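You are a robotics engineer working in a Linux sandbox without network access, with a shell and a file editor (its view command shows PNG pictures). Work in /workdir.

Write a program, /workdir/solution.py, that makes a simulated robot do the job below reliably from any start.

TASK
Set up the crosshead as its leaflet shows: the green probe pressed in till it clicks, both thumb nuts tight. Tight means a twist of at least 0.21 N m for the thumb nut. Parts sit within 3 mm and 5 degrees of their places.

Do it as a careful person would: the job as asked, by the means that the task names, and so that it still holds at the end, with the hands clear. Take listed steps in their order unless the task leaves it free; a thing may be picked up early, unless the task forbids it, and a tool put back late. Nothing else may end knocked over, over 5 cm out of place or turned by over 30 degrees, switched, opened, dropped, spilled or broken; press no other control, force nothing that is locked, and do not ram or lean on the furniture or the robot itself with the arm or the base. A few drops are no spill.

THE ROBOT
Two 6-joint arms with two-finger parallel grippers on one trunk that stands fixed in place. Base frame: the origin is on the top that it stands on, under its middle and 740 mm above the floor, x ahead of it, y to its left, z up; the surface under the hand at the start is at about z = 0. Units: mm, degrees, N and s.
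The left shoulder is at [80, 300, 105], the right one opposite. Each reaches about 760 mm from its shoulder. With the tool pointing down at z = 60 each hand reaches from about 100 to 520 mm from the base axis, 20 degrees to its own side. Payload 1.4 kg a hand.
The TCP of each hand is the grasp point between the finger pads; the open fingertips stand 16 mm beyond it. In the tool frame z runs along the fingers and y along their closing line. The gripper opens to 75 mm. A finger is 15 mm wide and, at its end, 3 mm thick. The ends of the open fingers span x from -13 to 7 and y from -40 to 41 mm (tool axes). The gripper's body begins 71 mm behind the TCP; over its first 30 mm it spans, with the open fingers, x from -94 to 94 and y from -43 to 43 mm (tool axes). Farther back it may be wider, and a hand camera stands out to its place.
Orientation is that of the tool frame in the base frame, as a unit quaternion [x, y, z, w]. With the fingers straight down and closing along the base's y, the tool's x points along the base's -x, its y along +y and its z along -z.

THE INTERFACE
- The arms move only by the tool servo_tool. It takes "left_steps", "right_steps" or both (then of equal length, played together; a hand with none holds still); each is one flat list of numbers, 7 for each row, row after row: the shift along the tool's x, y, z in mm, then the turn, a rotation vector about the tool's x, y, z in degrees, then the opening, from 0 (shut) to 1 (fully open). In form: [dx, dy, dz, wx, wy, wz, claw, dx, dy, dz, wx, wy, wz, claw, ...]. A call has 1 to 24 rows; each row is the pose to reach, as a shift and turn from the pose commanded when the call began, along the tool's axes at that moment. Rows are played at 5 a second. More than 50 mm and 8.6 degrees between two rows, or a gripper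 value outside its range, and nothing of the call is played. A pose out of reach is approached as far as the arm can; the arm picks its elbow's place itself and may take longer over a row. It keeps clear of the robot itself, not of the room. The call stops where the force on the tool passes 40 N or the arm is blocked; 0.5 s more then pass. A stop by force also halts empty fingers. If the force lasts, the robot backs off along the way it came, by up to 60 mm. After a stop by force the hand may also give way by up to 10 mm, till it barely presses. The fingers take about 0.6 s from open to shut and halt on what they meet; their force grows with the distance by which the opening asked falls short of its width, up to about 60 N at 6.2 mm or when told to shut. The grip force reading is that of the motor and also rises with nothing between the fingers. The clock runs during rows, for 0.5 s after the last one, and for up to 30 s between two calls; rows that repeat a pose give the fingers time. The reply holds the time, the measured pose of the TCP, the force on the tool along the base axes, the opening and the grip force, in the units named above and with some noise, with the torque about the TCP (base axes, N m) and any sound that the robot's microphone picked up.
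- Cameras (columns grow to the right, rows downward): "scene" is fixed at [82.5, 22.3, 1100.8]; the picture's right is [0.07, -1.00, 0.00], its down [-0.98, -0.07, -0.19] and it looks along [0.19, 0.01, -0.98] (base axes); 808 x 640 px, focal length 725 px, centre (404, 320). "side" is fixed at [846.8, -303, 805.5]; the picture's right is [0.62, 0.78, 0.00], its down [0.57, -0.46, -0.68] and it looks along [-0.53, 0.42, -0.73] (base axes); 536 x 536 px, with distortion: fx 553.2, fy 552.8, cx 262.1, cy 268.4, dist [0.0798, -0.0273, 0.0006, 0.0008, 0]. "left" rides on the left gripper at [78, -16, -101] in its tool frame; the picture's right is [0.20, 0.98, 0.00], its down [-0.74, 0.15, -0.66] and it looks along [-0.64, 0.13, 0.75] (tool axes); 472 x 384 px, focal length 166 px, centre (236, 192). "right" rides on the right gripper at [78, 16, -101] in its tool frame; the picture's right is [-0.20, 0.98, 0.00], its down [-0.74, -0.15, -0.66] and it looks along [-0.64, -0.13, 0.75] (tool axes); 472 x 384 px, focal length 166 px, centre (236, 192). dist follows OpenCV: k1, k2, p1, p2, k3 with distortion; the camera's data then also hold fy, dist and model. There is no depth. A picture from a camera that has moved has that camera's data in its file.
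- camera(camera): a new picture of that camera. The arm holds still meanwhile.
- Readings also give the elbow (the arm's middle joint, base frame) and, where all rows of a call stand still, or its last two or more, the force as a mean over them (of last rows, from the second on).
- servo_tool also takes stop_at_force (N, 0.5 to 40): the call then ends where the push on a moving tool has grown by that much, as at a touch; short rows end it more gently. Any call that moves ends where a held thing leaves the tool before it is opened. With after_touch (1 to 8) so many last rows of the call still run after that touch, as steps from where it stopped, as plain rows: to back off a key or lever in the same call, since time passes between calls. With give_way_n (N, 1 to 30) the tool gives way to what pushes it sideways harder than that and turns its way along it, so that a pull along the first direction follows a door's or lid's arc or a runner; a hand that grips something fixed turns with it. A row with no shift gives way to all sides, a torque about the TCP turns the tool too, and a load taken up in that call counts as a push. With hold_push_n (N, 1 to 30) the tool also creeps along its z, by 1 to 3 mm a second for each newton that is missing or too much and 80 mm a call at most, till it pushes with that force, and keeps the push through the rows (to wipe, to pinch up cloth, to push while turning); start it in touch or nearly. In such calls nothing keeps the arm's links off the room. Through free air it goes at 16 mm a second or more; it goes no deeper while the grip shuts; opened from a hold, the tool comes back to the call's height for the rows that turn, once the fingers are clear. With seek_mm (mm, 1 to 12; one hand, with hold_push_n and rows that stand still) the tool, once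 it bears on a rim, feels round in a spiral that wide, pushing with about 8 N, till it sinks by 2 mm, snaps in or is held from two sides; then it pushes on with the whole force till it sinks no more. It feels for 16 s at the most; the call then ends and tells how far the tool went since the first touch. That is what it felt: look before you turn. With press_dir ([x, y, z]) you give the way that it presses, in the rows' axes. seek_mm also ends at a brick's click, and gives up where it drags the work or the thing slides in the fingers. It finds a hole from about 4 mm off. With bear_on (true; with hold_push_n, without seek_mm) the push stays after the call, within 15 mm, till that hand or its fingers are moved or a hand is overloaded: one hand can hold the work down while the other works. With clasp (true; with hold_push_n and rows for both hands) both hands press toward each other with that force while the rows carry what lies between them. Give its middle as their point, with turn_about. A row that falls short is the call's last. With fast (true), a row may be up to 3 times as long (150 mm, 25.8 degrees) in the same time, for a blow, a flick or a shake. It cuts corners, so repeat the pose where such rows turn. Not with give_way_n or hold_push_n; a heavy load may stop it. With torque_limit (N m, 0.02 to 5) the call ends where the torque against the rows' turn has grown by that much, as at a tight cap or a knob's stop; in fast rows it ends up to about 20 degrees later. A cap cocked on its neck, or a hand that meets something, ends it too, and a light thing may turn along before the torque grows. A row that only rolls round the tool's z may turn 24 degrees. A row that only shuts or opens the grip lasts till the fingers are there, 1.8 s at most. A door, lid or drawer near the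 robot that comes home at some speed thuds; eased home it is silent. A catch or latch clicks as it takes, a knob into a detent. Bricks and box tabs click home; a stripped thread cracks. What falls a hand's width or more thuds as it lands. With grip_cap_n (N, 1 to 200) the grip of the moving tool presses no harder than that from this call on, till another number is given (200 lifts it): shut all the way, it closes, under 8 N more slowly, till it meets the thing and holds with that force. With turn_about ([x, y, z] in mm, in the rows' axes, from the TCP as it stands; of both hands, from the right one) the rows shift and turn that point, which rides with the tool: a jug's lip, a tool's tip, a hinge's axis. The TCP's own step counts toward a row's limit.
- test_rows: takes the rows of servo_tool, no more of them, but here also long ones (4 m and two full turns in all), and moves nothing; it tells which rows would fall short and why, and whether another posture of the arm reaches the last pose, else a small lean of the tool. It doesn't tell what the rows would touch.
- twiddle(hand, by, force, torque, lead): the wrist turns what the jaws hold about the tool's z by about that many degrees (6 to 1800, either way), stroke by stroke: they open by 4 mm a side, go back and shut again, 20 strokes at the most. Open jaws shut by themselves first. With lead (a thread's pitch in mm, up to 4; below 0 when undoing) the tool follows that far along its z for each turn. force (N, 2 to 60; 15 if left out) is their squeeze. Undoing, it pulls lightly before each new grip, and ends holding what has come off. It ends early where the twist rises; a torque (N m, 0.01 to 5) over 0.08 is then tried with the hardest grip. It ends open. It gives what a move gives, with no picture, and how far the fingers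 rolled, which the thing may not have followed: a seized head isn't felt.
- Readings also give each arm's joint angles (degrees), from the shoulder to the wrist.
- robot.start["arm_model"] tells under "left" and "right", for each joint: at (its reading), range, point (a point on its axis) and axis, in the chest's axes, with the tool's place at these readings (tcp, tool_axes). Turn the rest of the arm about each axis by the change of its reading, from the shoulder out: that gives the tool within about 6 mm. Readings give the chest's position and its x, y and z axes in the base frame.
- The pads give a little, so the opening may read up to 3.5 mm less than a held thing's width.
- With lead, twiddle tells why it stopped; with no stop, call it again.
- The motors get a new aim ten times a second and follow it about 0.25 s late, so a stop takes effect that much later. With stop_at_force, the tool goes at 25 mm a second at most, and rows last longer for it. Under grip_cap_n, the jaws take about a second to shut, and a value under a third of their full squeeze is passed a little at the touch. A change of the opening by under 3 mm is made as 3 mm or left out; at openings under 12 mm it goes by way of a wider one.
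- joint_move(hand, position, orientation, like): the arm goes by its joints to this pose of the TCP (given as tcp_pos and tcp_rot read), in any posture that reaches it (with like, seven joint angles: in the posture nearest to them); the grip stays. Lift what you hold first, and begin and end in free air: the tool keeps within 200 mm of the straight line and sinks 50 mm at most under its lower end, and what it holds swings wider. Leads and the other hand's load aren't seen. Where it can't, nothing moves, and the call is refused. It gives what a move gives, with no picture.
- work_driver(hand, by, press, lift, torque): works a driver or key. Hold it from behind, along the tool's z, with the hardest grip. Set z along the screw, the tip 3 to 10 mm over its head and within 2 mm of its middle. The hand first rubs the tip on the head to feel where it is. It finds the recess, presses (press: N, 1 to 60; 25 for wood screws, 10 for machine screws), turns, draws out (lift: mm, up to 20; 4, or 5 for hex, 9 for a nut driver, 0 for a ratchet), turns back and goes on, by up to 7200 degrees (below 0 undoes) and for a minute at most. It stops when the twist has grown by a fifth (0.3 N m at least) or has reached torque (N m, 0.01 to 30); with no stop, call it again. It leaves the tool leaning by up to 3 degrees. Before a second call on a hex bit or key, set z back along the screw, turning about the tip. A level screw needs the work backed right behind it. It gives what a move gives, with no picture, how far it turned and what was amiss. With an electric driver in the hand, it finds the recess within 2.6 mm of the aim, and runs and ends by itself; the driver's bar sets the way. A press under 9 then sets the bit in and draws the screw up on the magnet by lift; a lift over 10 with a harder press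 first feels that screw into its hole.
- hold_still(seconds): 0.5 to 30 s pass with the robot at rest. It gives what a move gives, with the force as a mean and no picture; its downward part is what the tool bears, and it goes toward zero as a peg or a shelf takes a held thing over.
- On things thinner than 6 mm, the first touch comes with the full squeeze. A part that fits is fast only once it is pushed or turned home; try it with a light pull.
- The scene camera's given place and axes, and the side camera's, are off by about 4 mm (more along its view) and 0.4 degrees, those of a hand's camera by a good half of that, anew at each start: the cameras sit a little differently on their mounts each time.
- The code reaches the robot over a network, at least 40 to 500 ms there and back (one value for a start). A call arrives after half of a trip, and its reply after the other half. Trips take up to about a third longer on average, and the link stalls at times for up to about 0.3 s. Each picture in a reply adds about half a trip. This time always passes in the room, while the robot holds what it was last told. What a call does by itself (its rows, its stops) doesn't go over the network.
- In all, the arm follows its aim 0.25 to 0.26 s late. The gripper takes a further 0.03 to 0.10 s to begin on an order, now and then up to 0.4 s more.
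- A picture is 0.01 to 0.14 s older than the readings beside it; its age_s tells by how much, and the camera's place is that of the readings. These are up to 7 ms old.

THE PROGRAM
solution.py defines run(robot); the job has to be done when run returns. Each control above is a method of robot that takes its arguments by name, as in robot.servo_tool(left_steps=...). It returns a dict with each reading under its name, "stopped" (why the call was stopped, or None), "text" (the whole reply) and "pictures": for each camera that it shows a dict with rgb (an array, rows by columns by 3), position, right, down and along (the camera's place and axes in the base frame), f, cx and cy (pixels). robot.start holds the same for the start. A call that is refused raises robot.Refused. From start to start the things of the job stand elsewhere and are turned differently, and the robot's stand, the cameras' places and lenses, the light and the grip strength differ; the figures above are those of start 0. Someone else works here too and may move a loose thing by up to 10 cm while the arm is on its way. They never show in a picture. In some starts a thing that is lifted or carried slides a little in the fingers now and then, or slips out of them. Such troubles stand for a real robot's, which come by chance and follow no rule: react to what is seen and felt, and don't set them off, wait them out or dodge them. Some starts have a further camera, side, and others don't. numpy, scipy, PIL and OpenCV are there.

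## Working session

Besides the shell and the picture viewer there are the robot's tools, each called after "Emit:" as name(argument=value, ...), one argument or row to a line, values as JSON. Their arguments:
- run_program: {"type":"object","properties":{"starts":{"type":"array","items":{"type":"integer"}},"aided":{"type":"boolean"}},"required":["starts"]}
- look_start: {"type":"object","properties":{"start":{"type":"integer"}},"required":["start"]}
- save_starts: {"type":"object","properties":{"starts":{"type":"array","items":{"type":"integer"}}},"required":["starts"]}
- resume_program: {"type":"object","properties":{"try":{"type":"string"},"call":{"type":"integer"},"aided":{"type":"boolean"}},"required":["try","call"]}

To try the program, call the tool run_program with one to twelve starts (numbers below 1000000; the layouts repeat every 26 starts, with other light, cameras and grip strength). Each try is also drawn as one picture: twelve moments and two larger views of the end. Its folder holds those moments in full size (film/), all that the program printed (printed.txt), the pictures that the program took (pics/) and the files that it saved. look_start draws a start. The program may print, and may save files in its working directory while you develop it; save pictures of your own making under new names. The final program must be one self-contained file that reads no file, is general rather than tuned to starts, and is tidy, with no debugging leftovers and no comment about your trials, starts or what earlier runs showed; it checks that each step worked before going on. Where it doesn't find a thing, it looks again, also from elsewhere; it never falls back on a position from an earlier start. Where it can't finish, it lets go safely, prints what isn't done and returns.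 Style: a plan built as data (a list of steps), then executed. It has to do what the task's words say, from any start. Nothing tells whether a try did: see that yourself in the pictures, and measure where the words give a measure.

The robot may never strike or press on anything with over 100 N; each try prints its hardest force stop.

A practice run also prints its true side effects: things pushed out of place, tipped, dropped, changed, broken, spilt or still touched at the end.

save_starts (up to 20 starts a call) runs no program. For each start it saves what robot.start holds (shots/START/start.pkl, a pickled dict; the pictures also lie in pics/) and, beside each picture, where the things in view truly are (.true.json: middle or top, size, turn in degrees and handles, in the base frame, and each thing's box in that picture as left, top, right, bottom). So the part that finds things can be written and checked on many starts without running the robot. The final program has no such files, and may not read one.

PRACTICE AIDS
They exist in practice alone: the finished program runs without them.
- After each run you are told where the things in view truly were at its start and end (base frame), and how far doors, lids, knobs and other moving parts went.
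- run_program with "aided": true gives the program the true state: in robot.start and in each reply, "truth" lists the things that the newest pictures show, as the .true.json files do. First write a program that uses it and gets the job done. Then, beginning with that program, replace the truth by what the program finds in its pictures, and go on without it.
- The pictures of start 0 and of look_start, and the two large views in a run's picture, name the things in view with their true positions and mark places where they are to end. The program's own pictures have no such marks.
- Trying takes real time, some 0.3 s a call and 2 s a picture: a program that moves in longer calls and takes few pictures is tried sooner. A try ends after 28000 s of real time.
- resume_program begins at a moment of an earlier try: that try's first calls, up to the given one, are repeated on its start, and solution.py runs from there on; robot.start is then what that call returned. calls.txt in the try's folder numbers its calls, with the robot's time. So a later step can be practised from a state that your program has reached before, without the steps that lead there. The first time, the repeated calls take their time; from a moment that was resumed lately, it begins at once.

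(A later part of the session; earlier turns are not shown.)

```bash
cd /workdir; cat src/c_sight.py src/d_kinematics.py
```

```text
# ---------------------------------------------------------------- pictures


def sample(image, uv, mode=cv2.INTER_LINEAR):
    """The image's values at an array of pixel positions."""
    shape = uv.shape[:-1]
    uv = uv.reshape(-1, 2).astype(np.float32)
    grid = np.resize(uv, (len(uv) // 1024 + 1, 1024, 2))
    values = cv2.remap(image, grid, None, mode, borderMode=cv2.BORDER_REPLICATE)
    return values.reshape((-1,) + image.shape[2:])[:len(uv)].reshape(shape + image.shape[2:])


def camera_pose(picture):
    u, _, v = np.linalg.svd(np.array([picture[k] for k in ("right", "down", "along")], float).T)
    return pose(u @ v, picture["position"])


class View:
    """A picture, the best known pose of its camera, and the solids that hide part of it."""

    def __init__(self, picture, T, hiders=()):
        self.T, self.hiders = T, list(hiders)
        self.focal = np.array([picture["f"], picture.get("fy", picture["f"])])
        self.centre = np.array([picture["cx"], picture["cy"]]) - 0.5
        rgb = np.asarray(picture["rgb"], np.float32)
        if picture.get("dist") is not None:
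            K = np.array([[self.focal[0], 0, self.centre[0]], [0, self.focal[1], self.centre[1]], [0, 0, 1]])
            rgb = cv2.undistort(rgb, K, np.array(picture["dist"], float))
        self.rgb = cv2.GaussianBlur(rgb, (0, 0), 0.6)
        r, g, b = np.moveaxis(self.rgb, -1, 0)
        self.tones = np.dstack([(r + g + b) / 3, 1.3 * (r - g), 0.6 * (r + g) - 1.2 * b])
        self.size = np.array(rgb.shape[1::-1])

    def pixels(self, points):
        """Pixel positions of points of the camera's frame."""
        return self.centre + self.focal * points[..., :2] / np.maximum(points[..., 2:], 1)

    def project(self, points):
        return self.pixels(carry(inverse(self.T), points))

    def inside(self, uv, border=3):
        return ((uv > border) & (uv < self.size - 1 - border)).all(-1)

    def on_level(self, uv, z):
        """Where the rays through pixels meet a level plane."""
        rays = np.concatenate([(uv - self.centre) / self.focal, np.ones_like(uv[..., :1])], -1) @ self.T[:3, :3].T
        return self.T[:3, 3] + rays * (z - self.T[2, 3]) / np.minimum(rays[..., 2:], -1e-3)

    def hidden(self, points, solids, margin):
        """Which points of the base frame lie behind one of the solids, given as (shape, pose)."""
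        eye = self.T[:3, 3]
        rays, length = unit(eye - points), norm(eye - points, axis=1)
        found = np.zeros(len(points), bool)
        for shape, T in solids:
            middle, reach = carry(T, shape.middle), shape.reach + max(margin, 0)
            along = ((middle - points) * rays).sum(1)
            near = (norm(middle - points - along[:, None] * rays, axis=1) < reach) & (along > -reach) & ~found
            if near.any():
                s = along[near, None] + np.arange(-reach, reach, 2.0)
                d = shape.distance(carry(inverse(T), points[near, None] + s[..., None] * rays[near, None]))
                found[near] = ((d < np.minimum(margin, s / 3 - 0.7)) & (s > 0) & (s < length[near, None] - 20)).any(1)
        return found


@dataclass
class Fit:
    """Where a shape and its pivot were seen, and how well its edges agreed with the picture."""

    T: np.ndarray
    pivot: np.ndarray
    agreement: float
    count: int
    information: np.ndarray


class Outline:
    """The edges of a shape that a view should show if the shape stood near a pose."""

    def __init__(self, view, shape, T, others=()):
        points, tangents, contrasts = shape.edges(carry(inverse(T), view.T[:3, 3]))
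        placed = carry(T, points)
        seen = view.inside(view.project(placed)) & ~view.hidden(placed, [(shape, T)], -0.3)
        seen &= ~view.hidden(placed, [*view.hiders, *others], 1.5)
        self.view, self.points, self.tangents, self.contrasts = view, points[seen], tangents[seen], contrasts[seen]

    def at(self, T):
        """Pixel positions and normals of the edges, for one pose of the shape or many."""
        M = inverse(self.view.T) @ T
        R = np.swapaxes(M[..., :3, :3], -1, -2)
        points = self.points @ R + M[..., None, :3, 3]
        uv = self.view.pixels(points)
        along = unit(self.view.pixels(points + 0.1 * self.tangents @ R) - uv)
        return uv, np.stack([-along[..., 1], along[..., 0]], -1)

    def strength(self, step):
        """Edge strength of steps in tone across the edges (first axis: the edges)."""
        contrast = self.contrasts.reshape((-1,) + (1,) * (step.ndim - 2))
        return np.where(contrast == 0, norm(step, axis=-1), contrast * step[..., 0])

    def scores(self, poses, blur):
        """How well each pose lays the edges on steps of the picture, from 0 to 1."""
        tones = cv2.GaussianBlur(self.view.tones, (0, 0), blur)
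        uv, normal = (np.swapaxes(a, 0, 1) for a in self.at(poses))
        along = normal[..., ::-1] * (1, -1)
        across, beside = (sample(tones, uv + blur * d) - sample(tones, uv - blur * d) for d in (normal, along))
        return np.tanh(np.maximum(self.strength(across) - norm(beside, axis=-1), 0) / 18).mean(0)

    def measure(self, T, reach):
        """For each edge point the offset of the nearest clear step, and whether there is one."""
        uv, normal = self.at(T)
        s = np.arange(-reach - 1, reach + 1.01, 0.5)
        tones = sample(self.view.tones, uv[:, None] + normal[:, None] * s[:, None], cv2.INTER_CUBIC)
        g, s = self.strength(tones[:, 2:] - tones[:, :-2]), s[2:-2]
        before, peak, after = g[:, :-2], g[:, 1:-1], g[:, 2:]
        merit = np.where((peak >= before) & (peak > after), np.minimum(peak, 12 + 0.3 * peak), 0)
        i, k = np.arange(len(g)), (merit * np.exp(-(s / reach) ** 2)).argmax(1)
        before, peak, after = before[i, k], peak[i, k], after[i, k]
        offset = s[k] + 0.25 * np.clip((before - after) / np.minimum(before - 2 * peak + after, -1e-6), -1, 1)
        return uv + normal * offset[:, None], normal, np.where(merit[i, k] > 4, np.minimum(peak / 15, 1), 0)


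def fit_shape(view, shape, T, spread, pivot=None, start=None, others=(), reaches=(3, 2, 1.5, 1.5)):
    """Fits a shape's edges to a view.

    The shape is expected at T, give or take `spread` along and about the axes of `pivot`.
    """
    pivot = T if pivot is None else pivot
    tail, spread = inverse(pivot) @ T, np.maximum(spread, 1e-3)
    x = np.zeros(6) if start is None else untwist(inverse(pivot) @ start @ inverse(tail))
    outline = Outline(view, shape, pivot @ twist(x) @ tail, others)
    if len(outline.points) < 12:
        return Fit(T, pivot, 0.0, 0, np.zeros((6, 6)))
    for reach in reaches:
        target, normal, weight = outline.measure(pivot @ twist(x) @ tail, reach)
        for scale in (reach / 2, reach / 3, reach / 4):
            poses = np.array([pivot @ twist(x + d) @ tail for d in np.vstack([np.zeros(6), 0.01 * np.eye(6)])])
            errors = ((outline.at(poses)[0] - target) * normal).sum(-1)
            error, J = errors[0], (errors[1:] - errors[0]).T / 0.01
            w = weight / (1 + (error / scale) ** 2) ** 2
            information = J.T @ (w[:, None] * J)
            x = x - np.linalg.solve(information + np.diag(spread ** -2.0), J.T @ (w * error) + x / spread ** 2)
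    agreement = float(np.mean(np.sqrt(weight) * (np.abs(error) < 0.7)))
    return Fit(pivot @ twist(x) @ tail, pivot @ twist(x), agreement, len(error), information)


def shifts(T, span, step, yaws=(0,), plane=np.eye(4)):
    """Poses round T, shifted along the x and y axes of a plane."""
    offsets = np.arange(-span, span + 0.1, step)
    turns = pose(about(2, np.array(yaws, float)) @ T[:3, :3], T[:3, 3])
    return (pose(p=lattice(offsets, offsets, [0]) @ plane[:3, :3].T)[:, None] @ turns).reshape(-1, 4, 4)


def search_shape(view, shape, T, spread, guesses, blur=1.2, tries=3, **options):
    """Fits a shape from the best few of many guessed poses."""
    outline = Outline(view, shape, T, options.get("others", ()))
    if len(outline.points) < 12:
        return Fit(T, T, 0.0, 0, np.zeros((6, 6)))
    scores, middles = outline.scores(guesses, blur), view.project(guesses[:, :3, 3])
    fits = []
    for _ in range(tries):
        best = scores.argmax()
        fits.append(fit_shape(view, shape, T, spread, start=guesses[best], **options))
        scores[norm(middles - middles[best], axis=1) < 2.5 * blur] = -1
    return max(fits, key=lambda f: f.agreement * min(1, f.count / (0.7 * len(outline.points))))
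# ---------------------------------------------------------------- the arm's build

SHOULDER_OUT, UPPER_ARM, FOREARM, WRIST = 20.0, 264.0, np.array([-60.0, 0.0, 245.0]), 74.0
HAND = np.array([44.05, 0.0, 166.3])
OPENING = 75.0
MOVING_JOINTS = [0, 1, 3, 4, 5, 6]


class Chain:
    """Forward and inverse kinematics of one arm, for one posture or many."""

    def __init__(self, start, side):
        model = start["arm_model"][side]
        self.sign = float(np.sign(model["axis"][0][2]))
        self.base = np.round([*model["point"][0][:2], start["chest position"][2]])
        self.range = np.array(model["range"])[MOVING_JOINTS].T
        self.low, self.high = self.range.copy()  # as far as plans may go

    def links(self, q):
        """The shoulder, elbow and wrist points and the tool's pose."""
        q = np.moveaxis(np.asarray(q, float), -1, 0)
        turn = about(2, self.sign * q[0])
        shoulder = self.base + SHOULDER_OUT * turn[..., 0]
        elbow = shoulder + UPPER_ARM * (turn @ about(1, q[1]))[..., 2]
        wrist = elbow + turn @ about(1, q[1] + q[2]) @ FOREARM
        pitched = turn @ about(1, q[1] + q[2] + q[3])
        R = pitched @ about(0, self.sign * (q[4] - 90)) @ about(2, self.sign * q[5])
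        return shoulder, elbow, wrist, pose(R, wrist + WRIST * pitched[..., 2] + R @ HAND)

    def forward(self, q):
        return self.links(q)[3]

    def backward(self, T):
        """The joint angles for a tool pose; NaN where the arm is too short."""
        R = T[..., :3, :3]
        x, y, z = np.moveaxis(T[..., :3, 3] - R @ HAND - self.base, -1, 0)
        turn = np.degrees(np.arctan2(y, x))
        M = about(2, -turn) @ R
        yaw = np.degrees(np.arcsin(np.clip(-M[..., 1, 2], -1, 1)))
        pitch = (np.degrees(np.arctan2(M[..., 0, 2], M[..., 2, 2])) + 45) % 360 - 45
        rest = about(0, -yaw) @ about(1, -pitch) @ M
        roll = np.degrees(np.arctan2(rest[..., 1, 0], rest[..., 0, 0]))
        out = np.hypot(x, y) - SHOULDER_OUT - WRIST * np.sin(np.radians(pitch))
        up = z - WRIST * np.cos(np.radians(pitch))
        fore = norm(FOREARM)
        cosine = (out ** 2 + up ** 2 - UPPER_ARM ** 2 - fore ** 2) / (2 * UPPER_ARM * fore)
        bend = np.arccos(np.where(np.abs(cosine) < 1, cosine, np.nan))
        lean = np.degrees(np.arctan2(out, up) - np.arctan2(fore * np.sin(bend), UPPER_ARM + fore * np.cos(bend)))
        elbow = np.degrees(bend + np.arctan2(-FOREARM[0], FOREARM[2]))
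        return np.stack([self.sign * turn, lean, elbow, pitch - lean - elbow,
                         90 + self.sign * yaw, self.sign * roll], -1)

    def slack(self, q):
        """Degrees left to the nearest end of a joint's range or to a straight elbow."""
        room = np.minimum(np.minimum(q - self.low, self.high - q).min(-1), (q[..., 2] - 16) / 3)
        return np.where(np.isnan(room), -90.0, room)

    def self_gap(self, q):
        """Roughly how far the hand keeps from where the robot would halt it for its own or the parked arm."""
        shoulder, elbow, wrist, T = self.links(q)
        neighbour = self.base[:2] * (1, -1)
        gaps = [norm(wrist[..., :2] - neighbour, axis=-1) - 130]
        for x, y, z, radius in ((80, 18 * self.sign, -138, 41), (-34, 0, -82, 97)):
            centre = (T @ (x, y, z, 1))[..., :3]
            gaps += [to_segment(centre, shoulder, elbow) - radius - 35,
                     to_segment(centre, self.base * (1, 1, 0), self.base) - radius - 33,
                     norm(centre[..., :2], axis=-1) - radius, norm(centre[..., :2] - neighbour, axis=-1) - radius - 50]
        return np.min(gaps, 0)


TIP = 16.0
FINGER = np.array([(-66, -94, 13, 38), (-52, -94, 12, 30), (-40, -62, 11, 22), (-20, -38, 9, 14),
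                   (0, -20, 7.5, 7.5), (TIP, -6, 6.5, 3)])  # z, back edge, front edge, thickness
FINGER_EDGES = [((5.6, 2.7, 16), (6.1, 7.4, -12), 12), ((-5.2, 0, 16), (-19.2, 0, 0), 8),
                ((-19.2, 0, 0), (-26.9, 0, -12), 5), ((5.6, 0, 16), (5.6, 2.7, 16), 2), ((5.6, 0, 16), (-5.2, 0, 16), 4)]


class Jaws:
    """The palm and the fingers at some opening, as a shape in the tool's frame."""

    middle, reach = np.array([-35.0, 0.0, -45.0]), 110.0

    def __init__(self, opening):
        self.half = opening / 2

    @staticmethod
    def profile(z):
        return [np.interp(z, FINGER[:, 0], FINGER[:, k]) for k in (1, 2, 3)]

    def distance(self, points):
        x, y, z = np.moveaxis(points, -1, 0)
        back, front, thickness = self.profile(z)
        out = np.abs(y) - self.half
        across = np.where(z < FINGER[0, 0], np.abs(y) - 45, np.maximum(-out, out - thickness))
        return np.maximum.reduce([0.75 * (back - x), x - front, across, z - TIP, -100 - z])

    def spheres(self, camera_side):
        """Spheres (x, y, z, r) that hold the whole hand with its camera."""
        found = [(x, y, -86, 25) for x in (-76, -42, -8) for y in (-27, 0, 27)]
        found += [(6, y, -76, 12) for y in (-30, -10, 10, 30)]
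        found += [(-44, 0, -120, 38), (-44, 0, -160, 42), (74, 16 * camera_side, -105, 28)]
        found += [(x, 0.2 * x * camera_side, -114, 12) for x in (12, 30, 48)]
        for z in (14.5, 11, 6, 0, -7, -15, -25, -37, -51):
            back, front, thickness = self.profile(z)
            r = thickness / 2
            found += [(x, side * (self.half + r), z, r + (14.5 - z) / 20)
                      for x in np.linspace(back + r, front - r, 5) for side in (1, -1)]
        return np.array(found, float)


class Fingertips(Jaws):
    """The fingers' outline near their ends, as the hand's camera sees it."""

    def distance(self, points):
        return np.full(points.shape[:-1], 1e3)

    def edges(self, eye):
        points, tangents = [], []
        for (a, b, count), side in itertools.product(FINGER_EDGES, (1, -1)):
            a, b = (np.add((a, b), (0, self.half, 0)) * (1, side, 1))
            points.append(a + (np.arange(count)[:, None] + 0.5) / count * (b - a))
            tangents += [unit(b - a)] * count
        return np.vstack(points), np.array(tangents), np.zeros(len(tangents))


def tool_turn(tilt, heading):
    """The tool's axes with a level closing line, the fingers leaning by `tilt` toward `heading`."""
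    return about(2, heading) @ about(1, 180 - np.asarray(tilt, float))
```

```bash
cd /workdir; cat src/e_arm.py src/f_survey.py
```

```text
# ---------------------------------------------------------------- moving an arm

FRICTION_LAG = 0.2  # degrees by which a joint trails its command
STIFFNESS = np.radians([80, 80, 80, 10, 10, 10])  # N m for each degree between a joint and its command
MIDDLE = np.array([30.0, 5, 85, 70, 90, 0])
SAG = np.array([0, 0.015, 0.008, 0, -0.012, 0])  # share by which a joint truly turns more than its motor
MODEL_SPREAD = np.array([2.0] * 6 + [8, 8, 4, 0.7, 0.7, 1] + [0.25] * 3 + [0.005, 0.01, 0.01, 0.01, 0.01, 0.005])


class Trouble(Exception):
    """A step did not go as planned."""


@dataclass
class Sighting:
    """A thing's pose in the hand camera's frame, kept for calibrating the arm."""

    q: np.ndarray
    landmark: Thing
    seen: np.ndarray
    weight: np.ndarray


class Arm:
    """One arm. Postures are the motors' angles; poses are where the tool truly is."""

    def __init__(self, robot, side, both):
        self.robot, self.side, self.both, self.chain = robot, side, both, Chain(robot.start, side)
        self.offsets, self.gains, self.stand, self.sightings = np.zeros(6), 1 + SAG, np.eye(4), []
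        self.bias, self.strain = np.zeros(6), np.zeros(6)
        self.opening, self.held, self.grip, self.sounds = OPENING, None, None, set()
        self.failures = []
        self.read(robot.start)
        self.aim, self.guessing = self.q, False
        camera = camera_pose(robot.start["pictures"][side])
        self.mount = self.given_mount = inverse(self.pose) @ camera
        self.eye = carry(inverse(self.given), camera[:3, 3])

    def read(self, reply):
        self.reply = reply
        self.given = pose(Rotation.from_quat(reply[f"{self.side}_tcp_rot"]).as_matrix(), reply[f"{self.side}_tcp_pos"])
        q = np.array(reply[f"{self.side}_joint angles"])[MOVING_JOINTS]
        back = inverse(self.chain.forward(q))
        J = untwist(back @ self.chain.forward(q + 0.01 * np.eye(6))).T / 0.01
        self.q = q + np.linalg.solve(J.T @ J + np.eye(6), J.T @ untwist(back @ self.given))
        self.width = reply[f"{self.side}_width"]
        self.listen(reply)
        self.force = np.array(reply.get(f"{self.side}_mean force", reply[f"{self.side}_contact_force"]))

    def listen(self, reply):
        self.sounds |= set(re.findall("[a-z]+", str(reply.get("heard", ""))))

    @property
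    def pose(self):
        return self.forward(self.q)

    @property
    def foot(self):
        """The middle of the held part's underside."""
        return carry(self.pose, self.grip[:3, 3])

    @property
    def give(self):
        """By how many degrees the joints may yield to what the arm carries."""
        return 5.0 if self.held and self.held.shape.radius > 20 else 2.0

    @property
    def doubt(self):
        """The extra room that the arm needs while it is hardly calibrated."""
        return max(28 - 14 * len(self.sightings), 0)

    def joints(self, q):
        """The joints' true angles for the motors' angles."""
        return MIDDLE + (q - MIDDLE) * self.gains + self.offsets

    def forward(self, q):
        return self.stand @ self.chain.forward(self.joints(q))

    def posture(self, T):
        return MIDDLE + (self.chain.backward(inverse(self.stand) @ T) - self.offsets - MIDDLE) / self.gains

    def spheres(self, q, opening, load=None):
        """Spheres round the forearm, the hand and points that it carries, for many postures."""
        _, elbow, wrist, T = self.chain.links(self.joints(q))
        local = Jaws(opening).spheres(self.chain.sign)
        if load is not None:
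            local = np.vstack([local, np.c_[load, np.zeros(len(load))]])
        hand = local[:, :3] @ np.swapaxes(T[..., :3, :3], -1, -2) + T[..., None, :3, 3]
        fore = elbow[..., None, :] + np.linspace(0, 1, 5)[:, None] * (wrist - elbow)[..., None, :]
        centres = carry(self.stand, np.concatenate([hand, fore], -2))
        radii = np.broadcast_to(np.r_[local[:, 3], [48] * 5][:, None], centres.shape[:-1] + (1,))
        return np.concatenate([centres, radii], -1)

    def body(self, q):
        """The spheres of the arm with its fingers and its load as they are now."""
        if self.held:
            return self.spheres(q, self.width, carry(self.grip, self.held.shape.hull))
        return self.spheres(q, self.opening)

    def rows(self, aims):
        rows = untwist(inverse(self.chain.forward(self.aim)) @ self.chain.forward(aims))
        return {f"{self.side}_steps": np.c_[rows, np.full(len(rows), self.opening / OPENING)].ravel().tolist()}

    def reaches(self, T):
        """Whether the robot lets the hand come down to a pose, with a little to spare."""
        inward = unit((self.chain.base - T[:3, 3]) * (1, 1, 0))
        q = self.posture(np.array([raised(T, 50), raised(T, 25), T, shifted(T, 7 * inward - 4 * UP)])) + self.bias
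        if self.chain.self_gap(q).min() > 35:
            return True
        aims = np.vstack([np.linspace(self.aim, q[0], 12)[1:-1], q])
        return not np.isnan(aims).any() and "fall short" not in self.robot.test_rows(**self.rows(aims))["text"]

    def reachable(self, postures):
        if np.isnan(postures).any():
            raise Trouble(f"the {self.side} arm does not reach there")
        return postures

    def paced(self, aims, pace):
        """The postures, with more put between those that lie too far apart for one row."""
        aims = np.vstack([self.aim, aims])
        poses = self.chain.forward(aims)
        steps = untwist(inverse(poses[:-1]) @ poses[1:])
        counts = np.maximum(norm(steps[:, :3], axis=1) / 44, norm(steps[:, 3:], axis=1) / 8) // pace + 1
        return np.vstack([np.linspace(a, b, int(count) + 1)[1:] for a, b, count in zip(aims, aims[1:], counts)])

    def play(self, aims, **options):
        """Commands the motors through postures; returns why the robot stopped, if it did."""
        aims = self.paced(np.clip(self.reachable(aims), *(self.chain.range + [[0.3], [-0.3]])), 3 if options.get("fast") else 1)
        for first in range(0, len(aims), 24):
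            chunk = aims[first:first + 24]
            self.read(self.robot.servo_tool(**self.rows(chunk), **options))
            self.aim = chunk[-1]
            if stop := self.reply["stopped"] or next((key for key in self.reply if "out of reach" in key), None):
                for arm in self.both if self.reply["stopped"] else [self]:
                    arm.aim, arm.strain, arm.guessing = arm.q + arm.bias, np.zeros(6), True
                if self.held and "left the tool" in stop:
                    kind, self.held = self.held.kind, None
                    raise Trouble(f"the {kind} slipped out of the fingers")
                return stop
        return None

    def anchor(self):
        """After a stop the command is only guessed; a move in joint space that goes nowhere makes it known again."""
        if not self.guessing:
            return
        self.aim = self.q + self.bias
        T = self.chain.forward(self.aim)
        with contextlib.suppress(self.robot.Refused):
            self.read(self.robot.joint_move(
                hand=self.side, position=T[:3, 3].tolist(), like=np.insert(self.aim, 2, 0).tolist(),
                orientation=Rotation.from_matrix(T[:3, :3]).as_quat().tolist()))
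            self.guessing = False
        dbg("anchored", self.guessing, self.q, self.aim)

    def follow(self, postures, free=True, **options):
        """Runs through postures, leading each joint by what friction and load hold it back."""
        aims = []
        for step, q in zip(np.diff([self.q, *self.reachable(postures)], axis=0), postures):
            self.strain = np.clip(self.strain + 0.7 * step, -FRICTION_LAG, FRICTION_LAG)
            aims.append(q + self.bias + self.strain)
        stop = self.play(aims, **options)
        if free and not stop and not self.guessing and self.chain.slack(aims[-1]) > 0.5:
            self.bias = np.clip(self.bias + 0.6 * (postures[-1] - self.q), -self.give, self.give)
        return stop

    def sweep(self, waypoints):
        """Moves smoothly through postures in free air."""
        self.anchor()
        corners, bias = np.array([self.q, *waypoints]), self.bias
        fine = np.vstack([np.linspace(a, b, 40, endpoint=False) for a, b in zip(corners, corners[1:])] + [corners[-1]])
        poses = self.chain.forward(fine)
        steps = untwist(inverse(poses[:-1]) @ poses[1:])
        rows = np.r_[0, np.cumsum(np.maximum(norm(steps[:, :3], axis=1) / 36, norm(steps[:, 3:], axis=1) / 7.5))]
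        ticks = np.arange(1, int(rows[-1]) + 4)
        speeds = np.minimum(np.minimum(ticks / 2, ticks[::-1] / 3), 1)
        marks = np.cumsum(speeds) / speeds.sum() * rows[-1]
        stop = self.follow(np.array([np.interp(marks, rows, joint) for joint in fine.T]).T)
        dbg("swept", self.side, self.q, self.aim - self.q, self.pose[:3, 3] - self.forward(corners[-1])[:3, 3], self.held is not None)
        lag = corners[-1] - self.q
        if np.abs(lag).max() > (2 if stop else 2 + self.give):
            self.bias, low, high = bias, self.chain.low, self.chain.high
            stalled = (np.abs(lag) > 4) & ((np.abs(lag) > 3).sum() == 1)
            self.chain.high = np.where(stalled & (lag > 0) & (self.q > high - 16), np.minimum(self.q, high), high)
            self.chain.low = np.where(stalled & (lag < 0) & (self.q < low + 16), np.maximum(self.q, low), low)
            raise Trouble(f"the {self.side} arm fell short: {stop or 'it was held back'}")

    def line(self, T, step=10.0, rest=0, **options):
        """Moves the tool straight to a pose, by `step` mm a row."""
        start = self.pose
        d = untwist(inverse(start) @ T)
        count = int(max(norm(d[:3]) / step, norm(d[3:]) / 5)) + 1
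        poses = np.array([between(start, T, min(k / count, 1)) for k in range(1, count + 1 + rest)])
        return self.follow(self.posture(poses), **options)

    def withdraw(self, height):
        """Raises the fingertips straight up, leaning the hand outward as far as the joints need it."""
        tip = carry(self.pose, TIP * UP)
        across = unit(np.cross(tip - self.chain.base, UP))
        leans = Rotation.from_rotvec(np.arange(0, 31, 2.0)[:, None] * across, degrees=True).as_matrix()
        poses = np.array([raised(turned(self.pose, R, tip), height) for R in leans])
        able = self.chain.slack(self.posture(poses)) > min(2.5, self.chain.slack(self.q) - 0.5)
        if able.any():
            self.line(poses[able.argmax()], 8)
        elif height > 12:
            self.withdraw(height - 10)

    def settle(self, T, point=(0, 0, TIP), tolerance=0.8):
        """Repeats a move until a point of the tool lies about where the pose puts it."""
        bias = self.bias
        for tries_left in range(4, -1, -1):
            miss = norm((carry(self.pose, point) - carry(T, point)) * (1, 1, 0.6))
            if miss < (tolerance * (1.6 - 0.15 * tries_left) if tries_left else 3.5):
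                return
            if not tries_left or self.line(T):
                break
        self.bias = bias
        raise Trouble(f"the {self.side} hand was held back")

    def levers(self, point):
        """How a point that rides with the tool moves (m) and turns (rad) with each joint (rad)."""
        now, moved = self.pose, self.forward(self.q + 0.01 * np.eye(6)) @ inverse(self.pose)
        turns = Rotation.from_matrix(moved[:, :3, :3]).as_rotvec()
        return np.c_[((moved @ np.r_[point, 1])[:, :3] - point) / 1000, turns] / np.radians(0.01)

    def bear(self, point, down=0.0, torque=0.0, rows=3):
        """Bears down on a point and twists clockwise about it, and lets go of all other strain."""
        aim = self.q + self.bias + self.levers(point) @ (0, 0, -down, 0, 0, -torque) / STIFFNESS
        self.strain = np.zeros(6)
        return self.play(np.linspace(self.aim, aim, max(rows, int(np.abs(aim - self.aim).max() / 2)) + 1)[1:])

    def load(self, point):
        """The force (N) and torque (N m) that the tool puts on a point, by how far the joints are held back."""
        weights = 1 / (STIFFNESS * FRICTION_LAG)
        A = np.vstack([weights[:, None] * self.levers(point), np.diag([0.1, 0.1, 0.05, 3, 3, 0.5])])
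        return np.linalg.lstsq(A, np.r_[(self.aim - self.q - self.bias) / FRICTION_LAG, np.zeros(6)], rcond=None)[0]

    def set_opening(self, opening, **options):
        self.opening = float(np.clip(opening, 0, OPENING))
        self.play([self.aim], **options)

    def look(self):
        """A view from the hand's camera, taken anew if the arm had not yet come to rest."""
        for _ in range(3):
            reply = self.robot.camera(camera=self.side)
            picture = reply["pictures"][self.side]
            self.listen(reply)
            if norm(carry(self.given, self.eye) - picture["position"]) < 2.5:
                break
            dbg("unsteady", carry(self.given, self.eye) - picture["position"])
            self.read(self.robot.hold_still(seconds=0.5))
        else:
            self.eye = carry(inverse(self.given), picture["position"])
        return View(picture, self.pose @ self.mount, [(Jaws(self.width), self.pose)])

    def find_mount(self, view):
        """Places the camera on the hand by where the fingertips show in its picture."""
        view.T, hiders, view.hiders = self.given_mount, view.hiders, []
        guesses = pose(p=np.array(list(itertools.product(range(-7, 8), range(-6, 7), (-4, 0, 4))), float))
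        fit = search_shape(view, Fingertips(self.width), np.eye(4), np.array([3, 3, 3, 0, 0, 0]), guesses)
        if fit.agreement > 0.85:
            self.mount = self.given_mount = inverse(fit.T) @ self.given_mount
        view.T, view.hiders = self.pose @ self.mount, hiders
        return fit.agreement > 0.85

    def calibrate(self, view, landmark, fit):
        """Fits the joints' offsets and the arm's stand to all that its camera has seen."""
        eye = carry(inverse(fit.pivot), view.T[:3, 3])
        doubt = np.linalg.inv(fit.information + 1e-3 * np.eye(6))
        doubt += np.diag([0.3] * 3 + [0.2 if landmark.kind == "block" else 30] * 3) ** 2
        doubt[:3, :3] += np.outer(eye, eye) * (0.2 / landmark.shape.radius) ** 2
        weight = np.linalg.cholesky(np.linalg.inv(doubt)).T
        self.sightings.append(Sighting(self.q, landmark, inverse(view.T) @ fit.pivot, weight))

        marks = list(dict.fromkeys(s.landmark for s in self.sightings))
        index = [marks.index(s.landmark) for s in self.sightings]
        q, seen, weights = (np.array([getattr(s, k) for s in self.sightings]) for k in ("q", "seen", "weight"))
        places = np.array([s.landmark.T for s in self.sightings])
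        play = np.array([(0.01,) * 3 if m.kind == "block" else (8, 8, 0.5) for m in marks])
        foot = pose(p=self.chain.base)

        def errors(x):
            offsets, stand, lean, gains, moves = np.split(x * np.r_[MODEL_SPREAD, play.ravel()], (6, 12, 15, 21))
            self.offsets, self.gains = offsets, 1 + SAG + gains
            self.stand, self.mount = foot @ twist(stand) @ inverse(foot), twist([0, 0, 0, *lean]) @ self.given_mount
            misses = untwist(inverse(self.forward(q) @ self.mount @ seen) @ pose(p=moves.reshape(-1, 3)[index]) @ places)
            misses = (weights @ misses[..., None])[..., 0]
            return np.r_[(misses / (1 + (misses ** 2).sum(1, keepdims=True) / 25) ** 0.25).ravel(), x]

        errors(least_squares(errors, np.zeros(len(MODEL_SPREAD) + play.size), method="lm", xtol=1e-4).x)
        view.T, view.hiders = self.pose @ self.mount, [(Jaws(self.width), self.pose)]
        if len(self.sightings) == 6:
            low, high = self.chain.range + [[-2], [2]] - self.offsets
            self.chain.low, self.chain.high = np.maximum(self.chain.low, low), np.minimum(self.chain.high, high)
# ---------------------------------------------------------------- finding things by their colours

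TABLE_COLOUR = np.array([0.66, 1.0, 0.83], np.float32)
BACKDROPS = ("table", "ground", "dim")
STANDING, LEANING = np.eye(4), pose(about(1, 36))



def ramp(x, low, high):
    return np.clip((x - low) / (high - low), 0, 1)


def colour_maps(view, covered=()):
    """How much each pixel looks like each material; spheres in `covered` blank out the arms."""
    r, g, b = np.moveaxis(view.rgb, -1, 0)
    table = (g > 1.25 * r) & (g > 1.05 * b) & (g < 2 * r)
    glare = ramp(np.minimum(r, g), 205, 235) * ramp(b / (r + 1), 0.97, 0.88)
    typical = np.median(view.rgb[table], 0) if table.any() else 100 * TABLE_COLOUR
    r, g, b = np.moveaxis(view.rgb / typical * TABLE_COLOUR + 0.02, -1, 0)
    grey = (r + g + b) / 3
    solid, warm, blue = ramp(r / g, 0.74, 0.86), ramp(b / r, 0.9, 0.76), ramp(b / g, 1.15, 1.35)
    green = ramp(b / g, 0.76, 0.68) * ramp(r / g, 0.76, 0.66)
    plain = solid * (1 - warm) * (1 - blue)
    brightest = cv2.dilate(grey, np.ones((7, 7)))
    maps = {"solid": solid, "warm": np.maximum(warm * solid, glare), "blue": blue, "green": green,
            "table": (1 - solid) * (1 - blue) * (1 - green), "cold": 1 - warm * ramp(grey, 0.5, 1),
            "steel": plain * ramp(grey, 0.6, 0.9), "black": solid * (1 - warm) * ramp(grey, 1.5, 1.2),
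            "white": solid * ramp(b / r, 0.6, 0.72) * ramp(grey, 0.9, 1.2),
            "hole": ramp(grey / brightest, 0.85, 0.6), "shade": ramp(grey / brightest, 0.9, 0.75),
            "face": ramp(grey / brightest, 0.55, 0.75)}
    maps["dim"], maps["ground"] = 1 - maps["white"], maps["table"] + 0.8 * blue
    seen = np.ones(grey.shape, np.float32)
    for x, y, z, radius in covered:
        point = carry(inverse(view.T), (x, y, z))
        if point[2] > radius:
            cv2.circle(seen, np.round(view.pixels(point)).astype(int), int(radius * view.focal[0] / point[2]), 0, -1)
    seen[[0, -1]] = seen[:, [0, -1]] = 0
    return {name: (m * seen + 0.5 * (1 - seen) * (name in BACKDROPS)).astype(np.float32) for name, m in maps.items()}


def circles(z, *radii):
    return np.vstack([r * spokes(12) + z * UP for r in radii])


def border(z, a, b):
    return np.vstack([lattice((-a, a), np.linspace(-b, b, 5), [z]), lattice(np.linspace(-a, a, 5), (-b, b), [z])])


@dataclass
class Look:
    """How a thing looks when it rests in one way: zones of (material, points, share expected)."""

    kind: str
    zones: list
    rest: np.ndarray = field(default_factory=lambda: STANDING)
    yaws: tuple = (0,)
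    stride: float = 1.2


LOOKS = [
    Look("sleeve", [("steel", circles(40, 17, 24), 1), ("ground", circles(40, 32), 0.7), ("hole", circles(30, 1), 0.7)]),
    Look("guider", [("warm", circles(20, 7, 13), 0.9), ("ground", circles(20, 20), 0.7), ("face", circles(20, 13), 0.9),
                    ("shade", circles(28, 5), 0.8)]),
    Look("ring", [("warm", circles(16, 18.5, 24), 1), ("ground", circles(16, 32), 0.7), ("cold", circles(16, 4, 11), 0.8)]),
    Look("carrier", [("black", circles(22, 19, 24), 1), ("ground", circles(14, 35), 0.9), ("shade", circles(22, 14), 0.4)]),
    Look("die", [("steel", circles(17, 13), 0.9), ("steel", circles(26, 5), 0.9), ("ground", circles(17, 21), 0.8)]),
    Look("heater", [("white", circles(58, 1, 5.5), 1), ("face", circles(58, 1), 1), ("dim", circles(56, 12.5), 0.7),
                    ("ground", circles(50, 16), 0.45)]),
    Look("probe", [("green", circles(46, 1, 4), 1), ("warm", circles(24, 14), 0.55)], flat(0, 0, 0, 22)),
    Look("plate", [("black", lattice((-53, -30, -18, 18, 30, 53), (-15, 15), [10]), 1), ("ground", border(5, 64, 28), 0.9),
                   ("ground", circles(5, 4), 0.8)], yaws=range(0, 180, 6), stride=3),
    Look("collar", [("steel", circles(9, 7.7), 0.9), ("hole", circles(9, 1), 1), ("ground", circles(9, 15), 0.8)]),
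    Look("nut", [("warm", circles(14, 7, 12), 1), ("face", circles(14, 7, 11), 1), ("hole", circles(14, 1), 1),
                 ("ground", circles(14, 20), 0.7)]),
    Look("heater", [("white", lattice([-4], (-4, 4), (41, 47, 54)), 1), ("solid", lattice([-4], [0], (4, 12, 20, 28)), 0.8),
                    ("ground", lattice([0], (-9.5, 9.5), (2, 12, 22)), 0.9), ("ground", lattice([0], (-13, 13), (42, 54)), 0.9),
                    ("ground", lattice([0], (-3, 3), (-6, 65)), 0.9)], resting("heater", *TUMBLES["heater"]), range(0, 360, 8), 2),
]


def fallen_look(kind, tilt):
    """How a part looks that has fallen over: its material all through it, and the ground round its corners."""
    shape, rest, steps = SHAPES[kind], resting(kind, tilt), np.arange(-60, 60, 2.0)
    points = lattice(steps, steps, steps)
    inner = points[shape.distance(points) < -2.4]
    inner = inner[np.random.default_rng(0).permutation(len(inner))[:36]]
    hull, level_z = carry(rest, shape.hull), carry(rest, shape.middle)[2]
    margins = 5 + 0.5 * np.abs(hull[:, 2] - level_z)
    corners = (spokes(16) @ hull.T + margins).argmax(1)
    around = hull[corners] * (1, 1, 0) + margins[corners, None] * spokes(16) + level_z * UP
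    material = next(look.zones[0][0] for look in LOOKS if look.kind == kind)
    zones = [(material, inner, 0.85), ("ground", carry(inverse(rest), around), 0.9)]
    return Look(kind, zones, rest, range(0, 360, 8) if tilt < 180 else (0,), 2)


FALLEN_LOOKS = [fallen_look(kind, tilt) for kind, tilts in TUMBLES.items() for tilt in tilts if kind != "heater"]
BLOCK_LOOK = Look("block", [("steel", lattice((-52, -27, 27, 52), (-52, -25, 25, 52), [TOP]), 1), ("blue", border(10, 67, 79), 0.5),
                            ("table", border(10, 100, 94), 0.8), ("face", border(TOP, 54, 54), 1)], yaws=range(0, 180, 5), stride=4)
RACK_LOOK = Look("rack", [("warm", lattice((-12, 12), np.linspace(-98, 98, 8), [44]), 1), ("table", border(30, 34, 116), 0.8)],
                 yaws=range(0, 180, 4), stride=5)
LEAFLET_LOOK = Look("leaflet", [("white", lattice([0], np.linspace(-200, 200, 9), (8, 50)), 0.8),
                                ("table", lattice([0], np.linspace(-200, 200, 9), (-10, -25)), 0.9),
                                ("table", lattice([0], (-235, -222, 222, 235), (5, 20, 35)), 0.9),
                                ("hole", lattice([0], np.linspace(-190, 190, 20), np.linspace(20, 160, 8)), 0.12)],
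                    LEANING, range(0, 360, 3), 8)


def likeness(view, maps, look, places, yaw):
    """Of many places on the table, those where a thing of this look may stand, with their scores."""
    scores, eye = np.ones(len(places)), inverse(view.T)
    for material, points, share in look.zones:
        local = carry(flat(0, 0, yaw) @ look.rest, points) @ eye[:3, :3].T
        value = sample(maps[material], view.pixels(carry(eye, places)[:, None] + local)).mean(1) / share
        scores = scores * (np.minimum(value, 1) + 0.1 * value) / 1.1
        places, scores = places[scores > 0.25], scores[scores > 0.25]
        if not len(places):
            break
    return places, scores


def spot(view, maps, look, count=8):
    """The best places for a look, as (score, pose), best first."""
    material, points, _ = look.zones[0]
    anchor = carry(look.rest, points[0])
    rows, columns = np.nonzero(maps[material] > 0.5)
    hits = view.on_level(np.c_[columns, rows].astype(float), anchor[2])
    hits = hits[(np.abs(hits[:, 0] - 350) < 550) & (np.abs(hits[:, 1]) < 1100)]
    cells = np.round(hits[:, :2] / look.stride) @ (1, 1j)
    hits = hits[np.unique(cells, return_index=True)[1]]
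    hits = hits[near_table(view, maps, hits, look)]
    found = []
    for yaw in look.yaws if len(hits) else ():
        places, scores = likeness(view, maps, look, hits - about(2, yaw) @ anchor, yaw)
        found += [(score, place, yaw) for score, place in zip(scores, places)]
    best = []
    for score, place, yaw in sorted(found, key=lambda f: -f[0]):
        T = flat(place[0], place[1], yaw) @ look.rest
        if all(norm(T[:2, 3] - other[:2, 3]) > 15 for _, other in best):
            best.append((score, T))
        if len(best) == count:
            break
    return best


def near_table(view, maps, points, look):
    """Which points show close enough to the table's colour to be the rim of a thing."""
    away = cv2.distanceTransform((maps["ground"] < 0.75).astype(np.uint8), cv2.DIST_L2, 3)
    return sample(away, view.project(points)) * norm(points - view.T[:3, 3], axis=1) / view.focal[0] < 15 + 8 * look.stride


def blank(view, maps, thing):
    """Takes a known thing out of the colour maps, but for the block's base, against which parts still show."""
    for piece in thing.shape.pieces[:1 if thing.kind == "leaflet" else None]:
        if piece[:, 2].max() > 10 or thing.kind != "block":
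            outline = cv2.convexHull(view.project(carry(thing.T, piece)).round().astype(np.int32))
            for name, m in maps.items():
                cv2.fillConvexPoly(m, outline, 0.7 * (name in BACKDROPS))


def spot_parts(view, maps, looks, hiders):
    """What may be loose parts of these looks."""
    for look in looks:
        shape, spread = SHAPES[look.kind], np.array([3, 3, 0, 0, 0, 5 * (len(look.yaws) > 1)])
        for score, T in spot(view, maps, look, 14):
            options = dict(pivot=pose(p=T[:3, 3]), others=hiders)
            fit = fit_shape(view, shape, T, spread, **options)
            if score > 0.6 > fit.agreement:
                fit = search_shape(view, shape, T, spread, shifts(T, 4, 1), 0.8, 2, reaches=(1.5, 1.5), **options)
            yield Thing(look.kind, shape, fit.T, trust=score * min(1, fit.agreement / 0.7))


def shows_bare(view, maps, part, hiders):
    """Whether a view shows bare table where a part should be."""
    look = min((look for look in LOOKS + FALLEN_LOOKS if look.kind == part.kind), key=lambda k: abs(k.rest - part.T)[2, 2])
    points = (carry(part.T, look.zones[0][1])[:, None] + circles(0, 0, 6)[11:]).reshape(-1, 3)
    uv = view.project(points)
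    if not view.inside(uv).all() or sample(maps["table"], uv).mean() < 0.9:
        return False
    return not view.hidden(points[::13], hiders, 5).any()


def overlap(a, b):
    """Whether two things stand too close to be both real."""
    inner = carry(inverse(a.T) @ b.T, (b.shape.hull - b.shape.middle) * 0.7 + b.shape.middle)
    return a.shape.distance(inner).min() < 0 or norm((a.place - b.place)[:2]) < (32 if a.kind == b.kind else 15)
```

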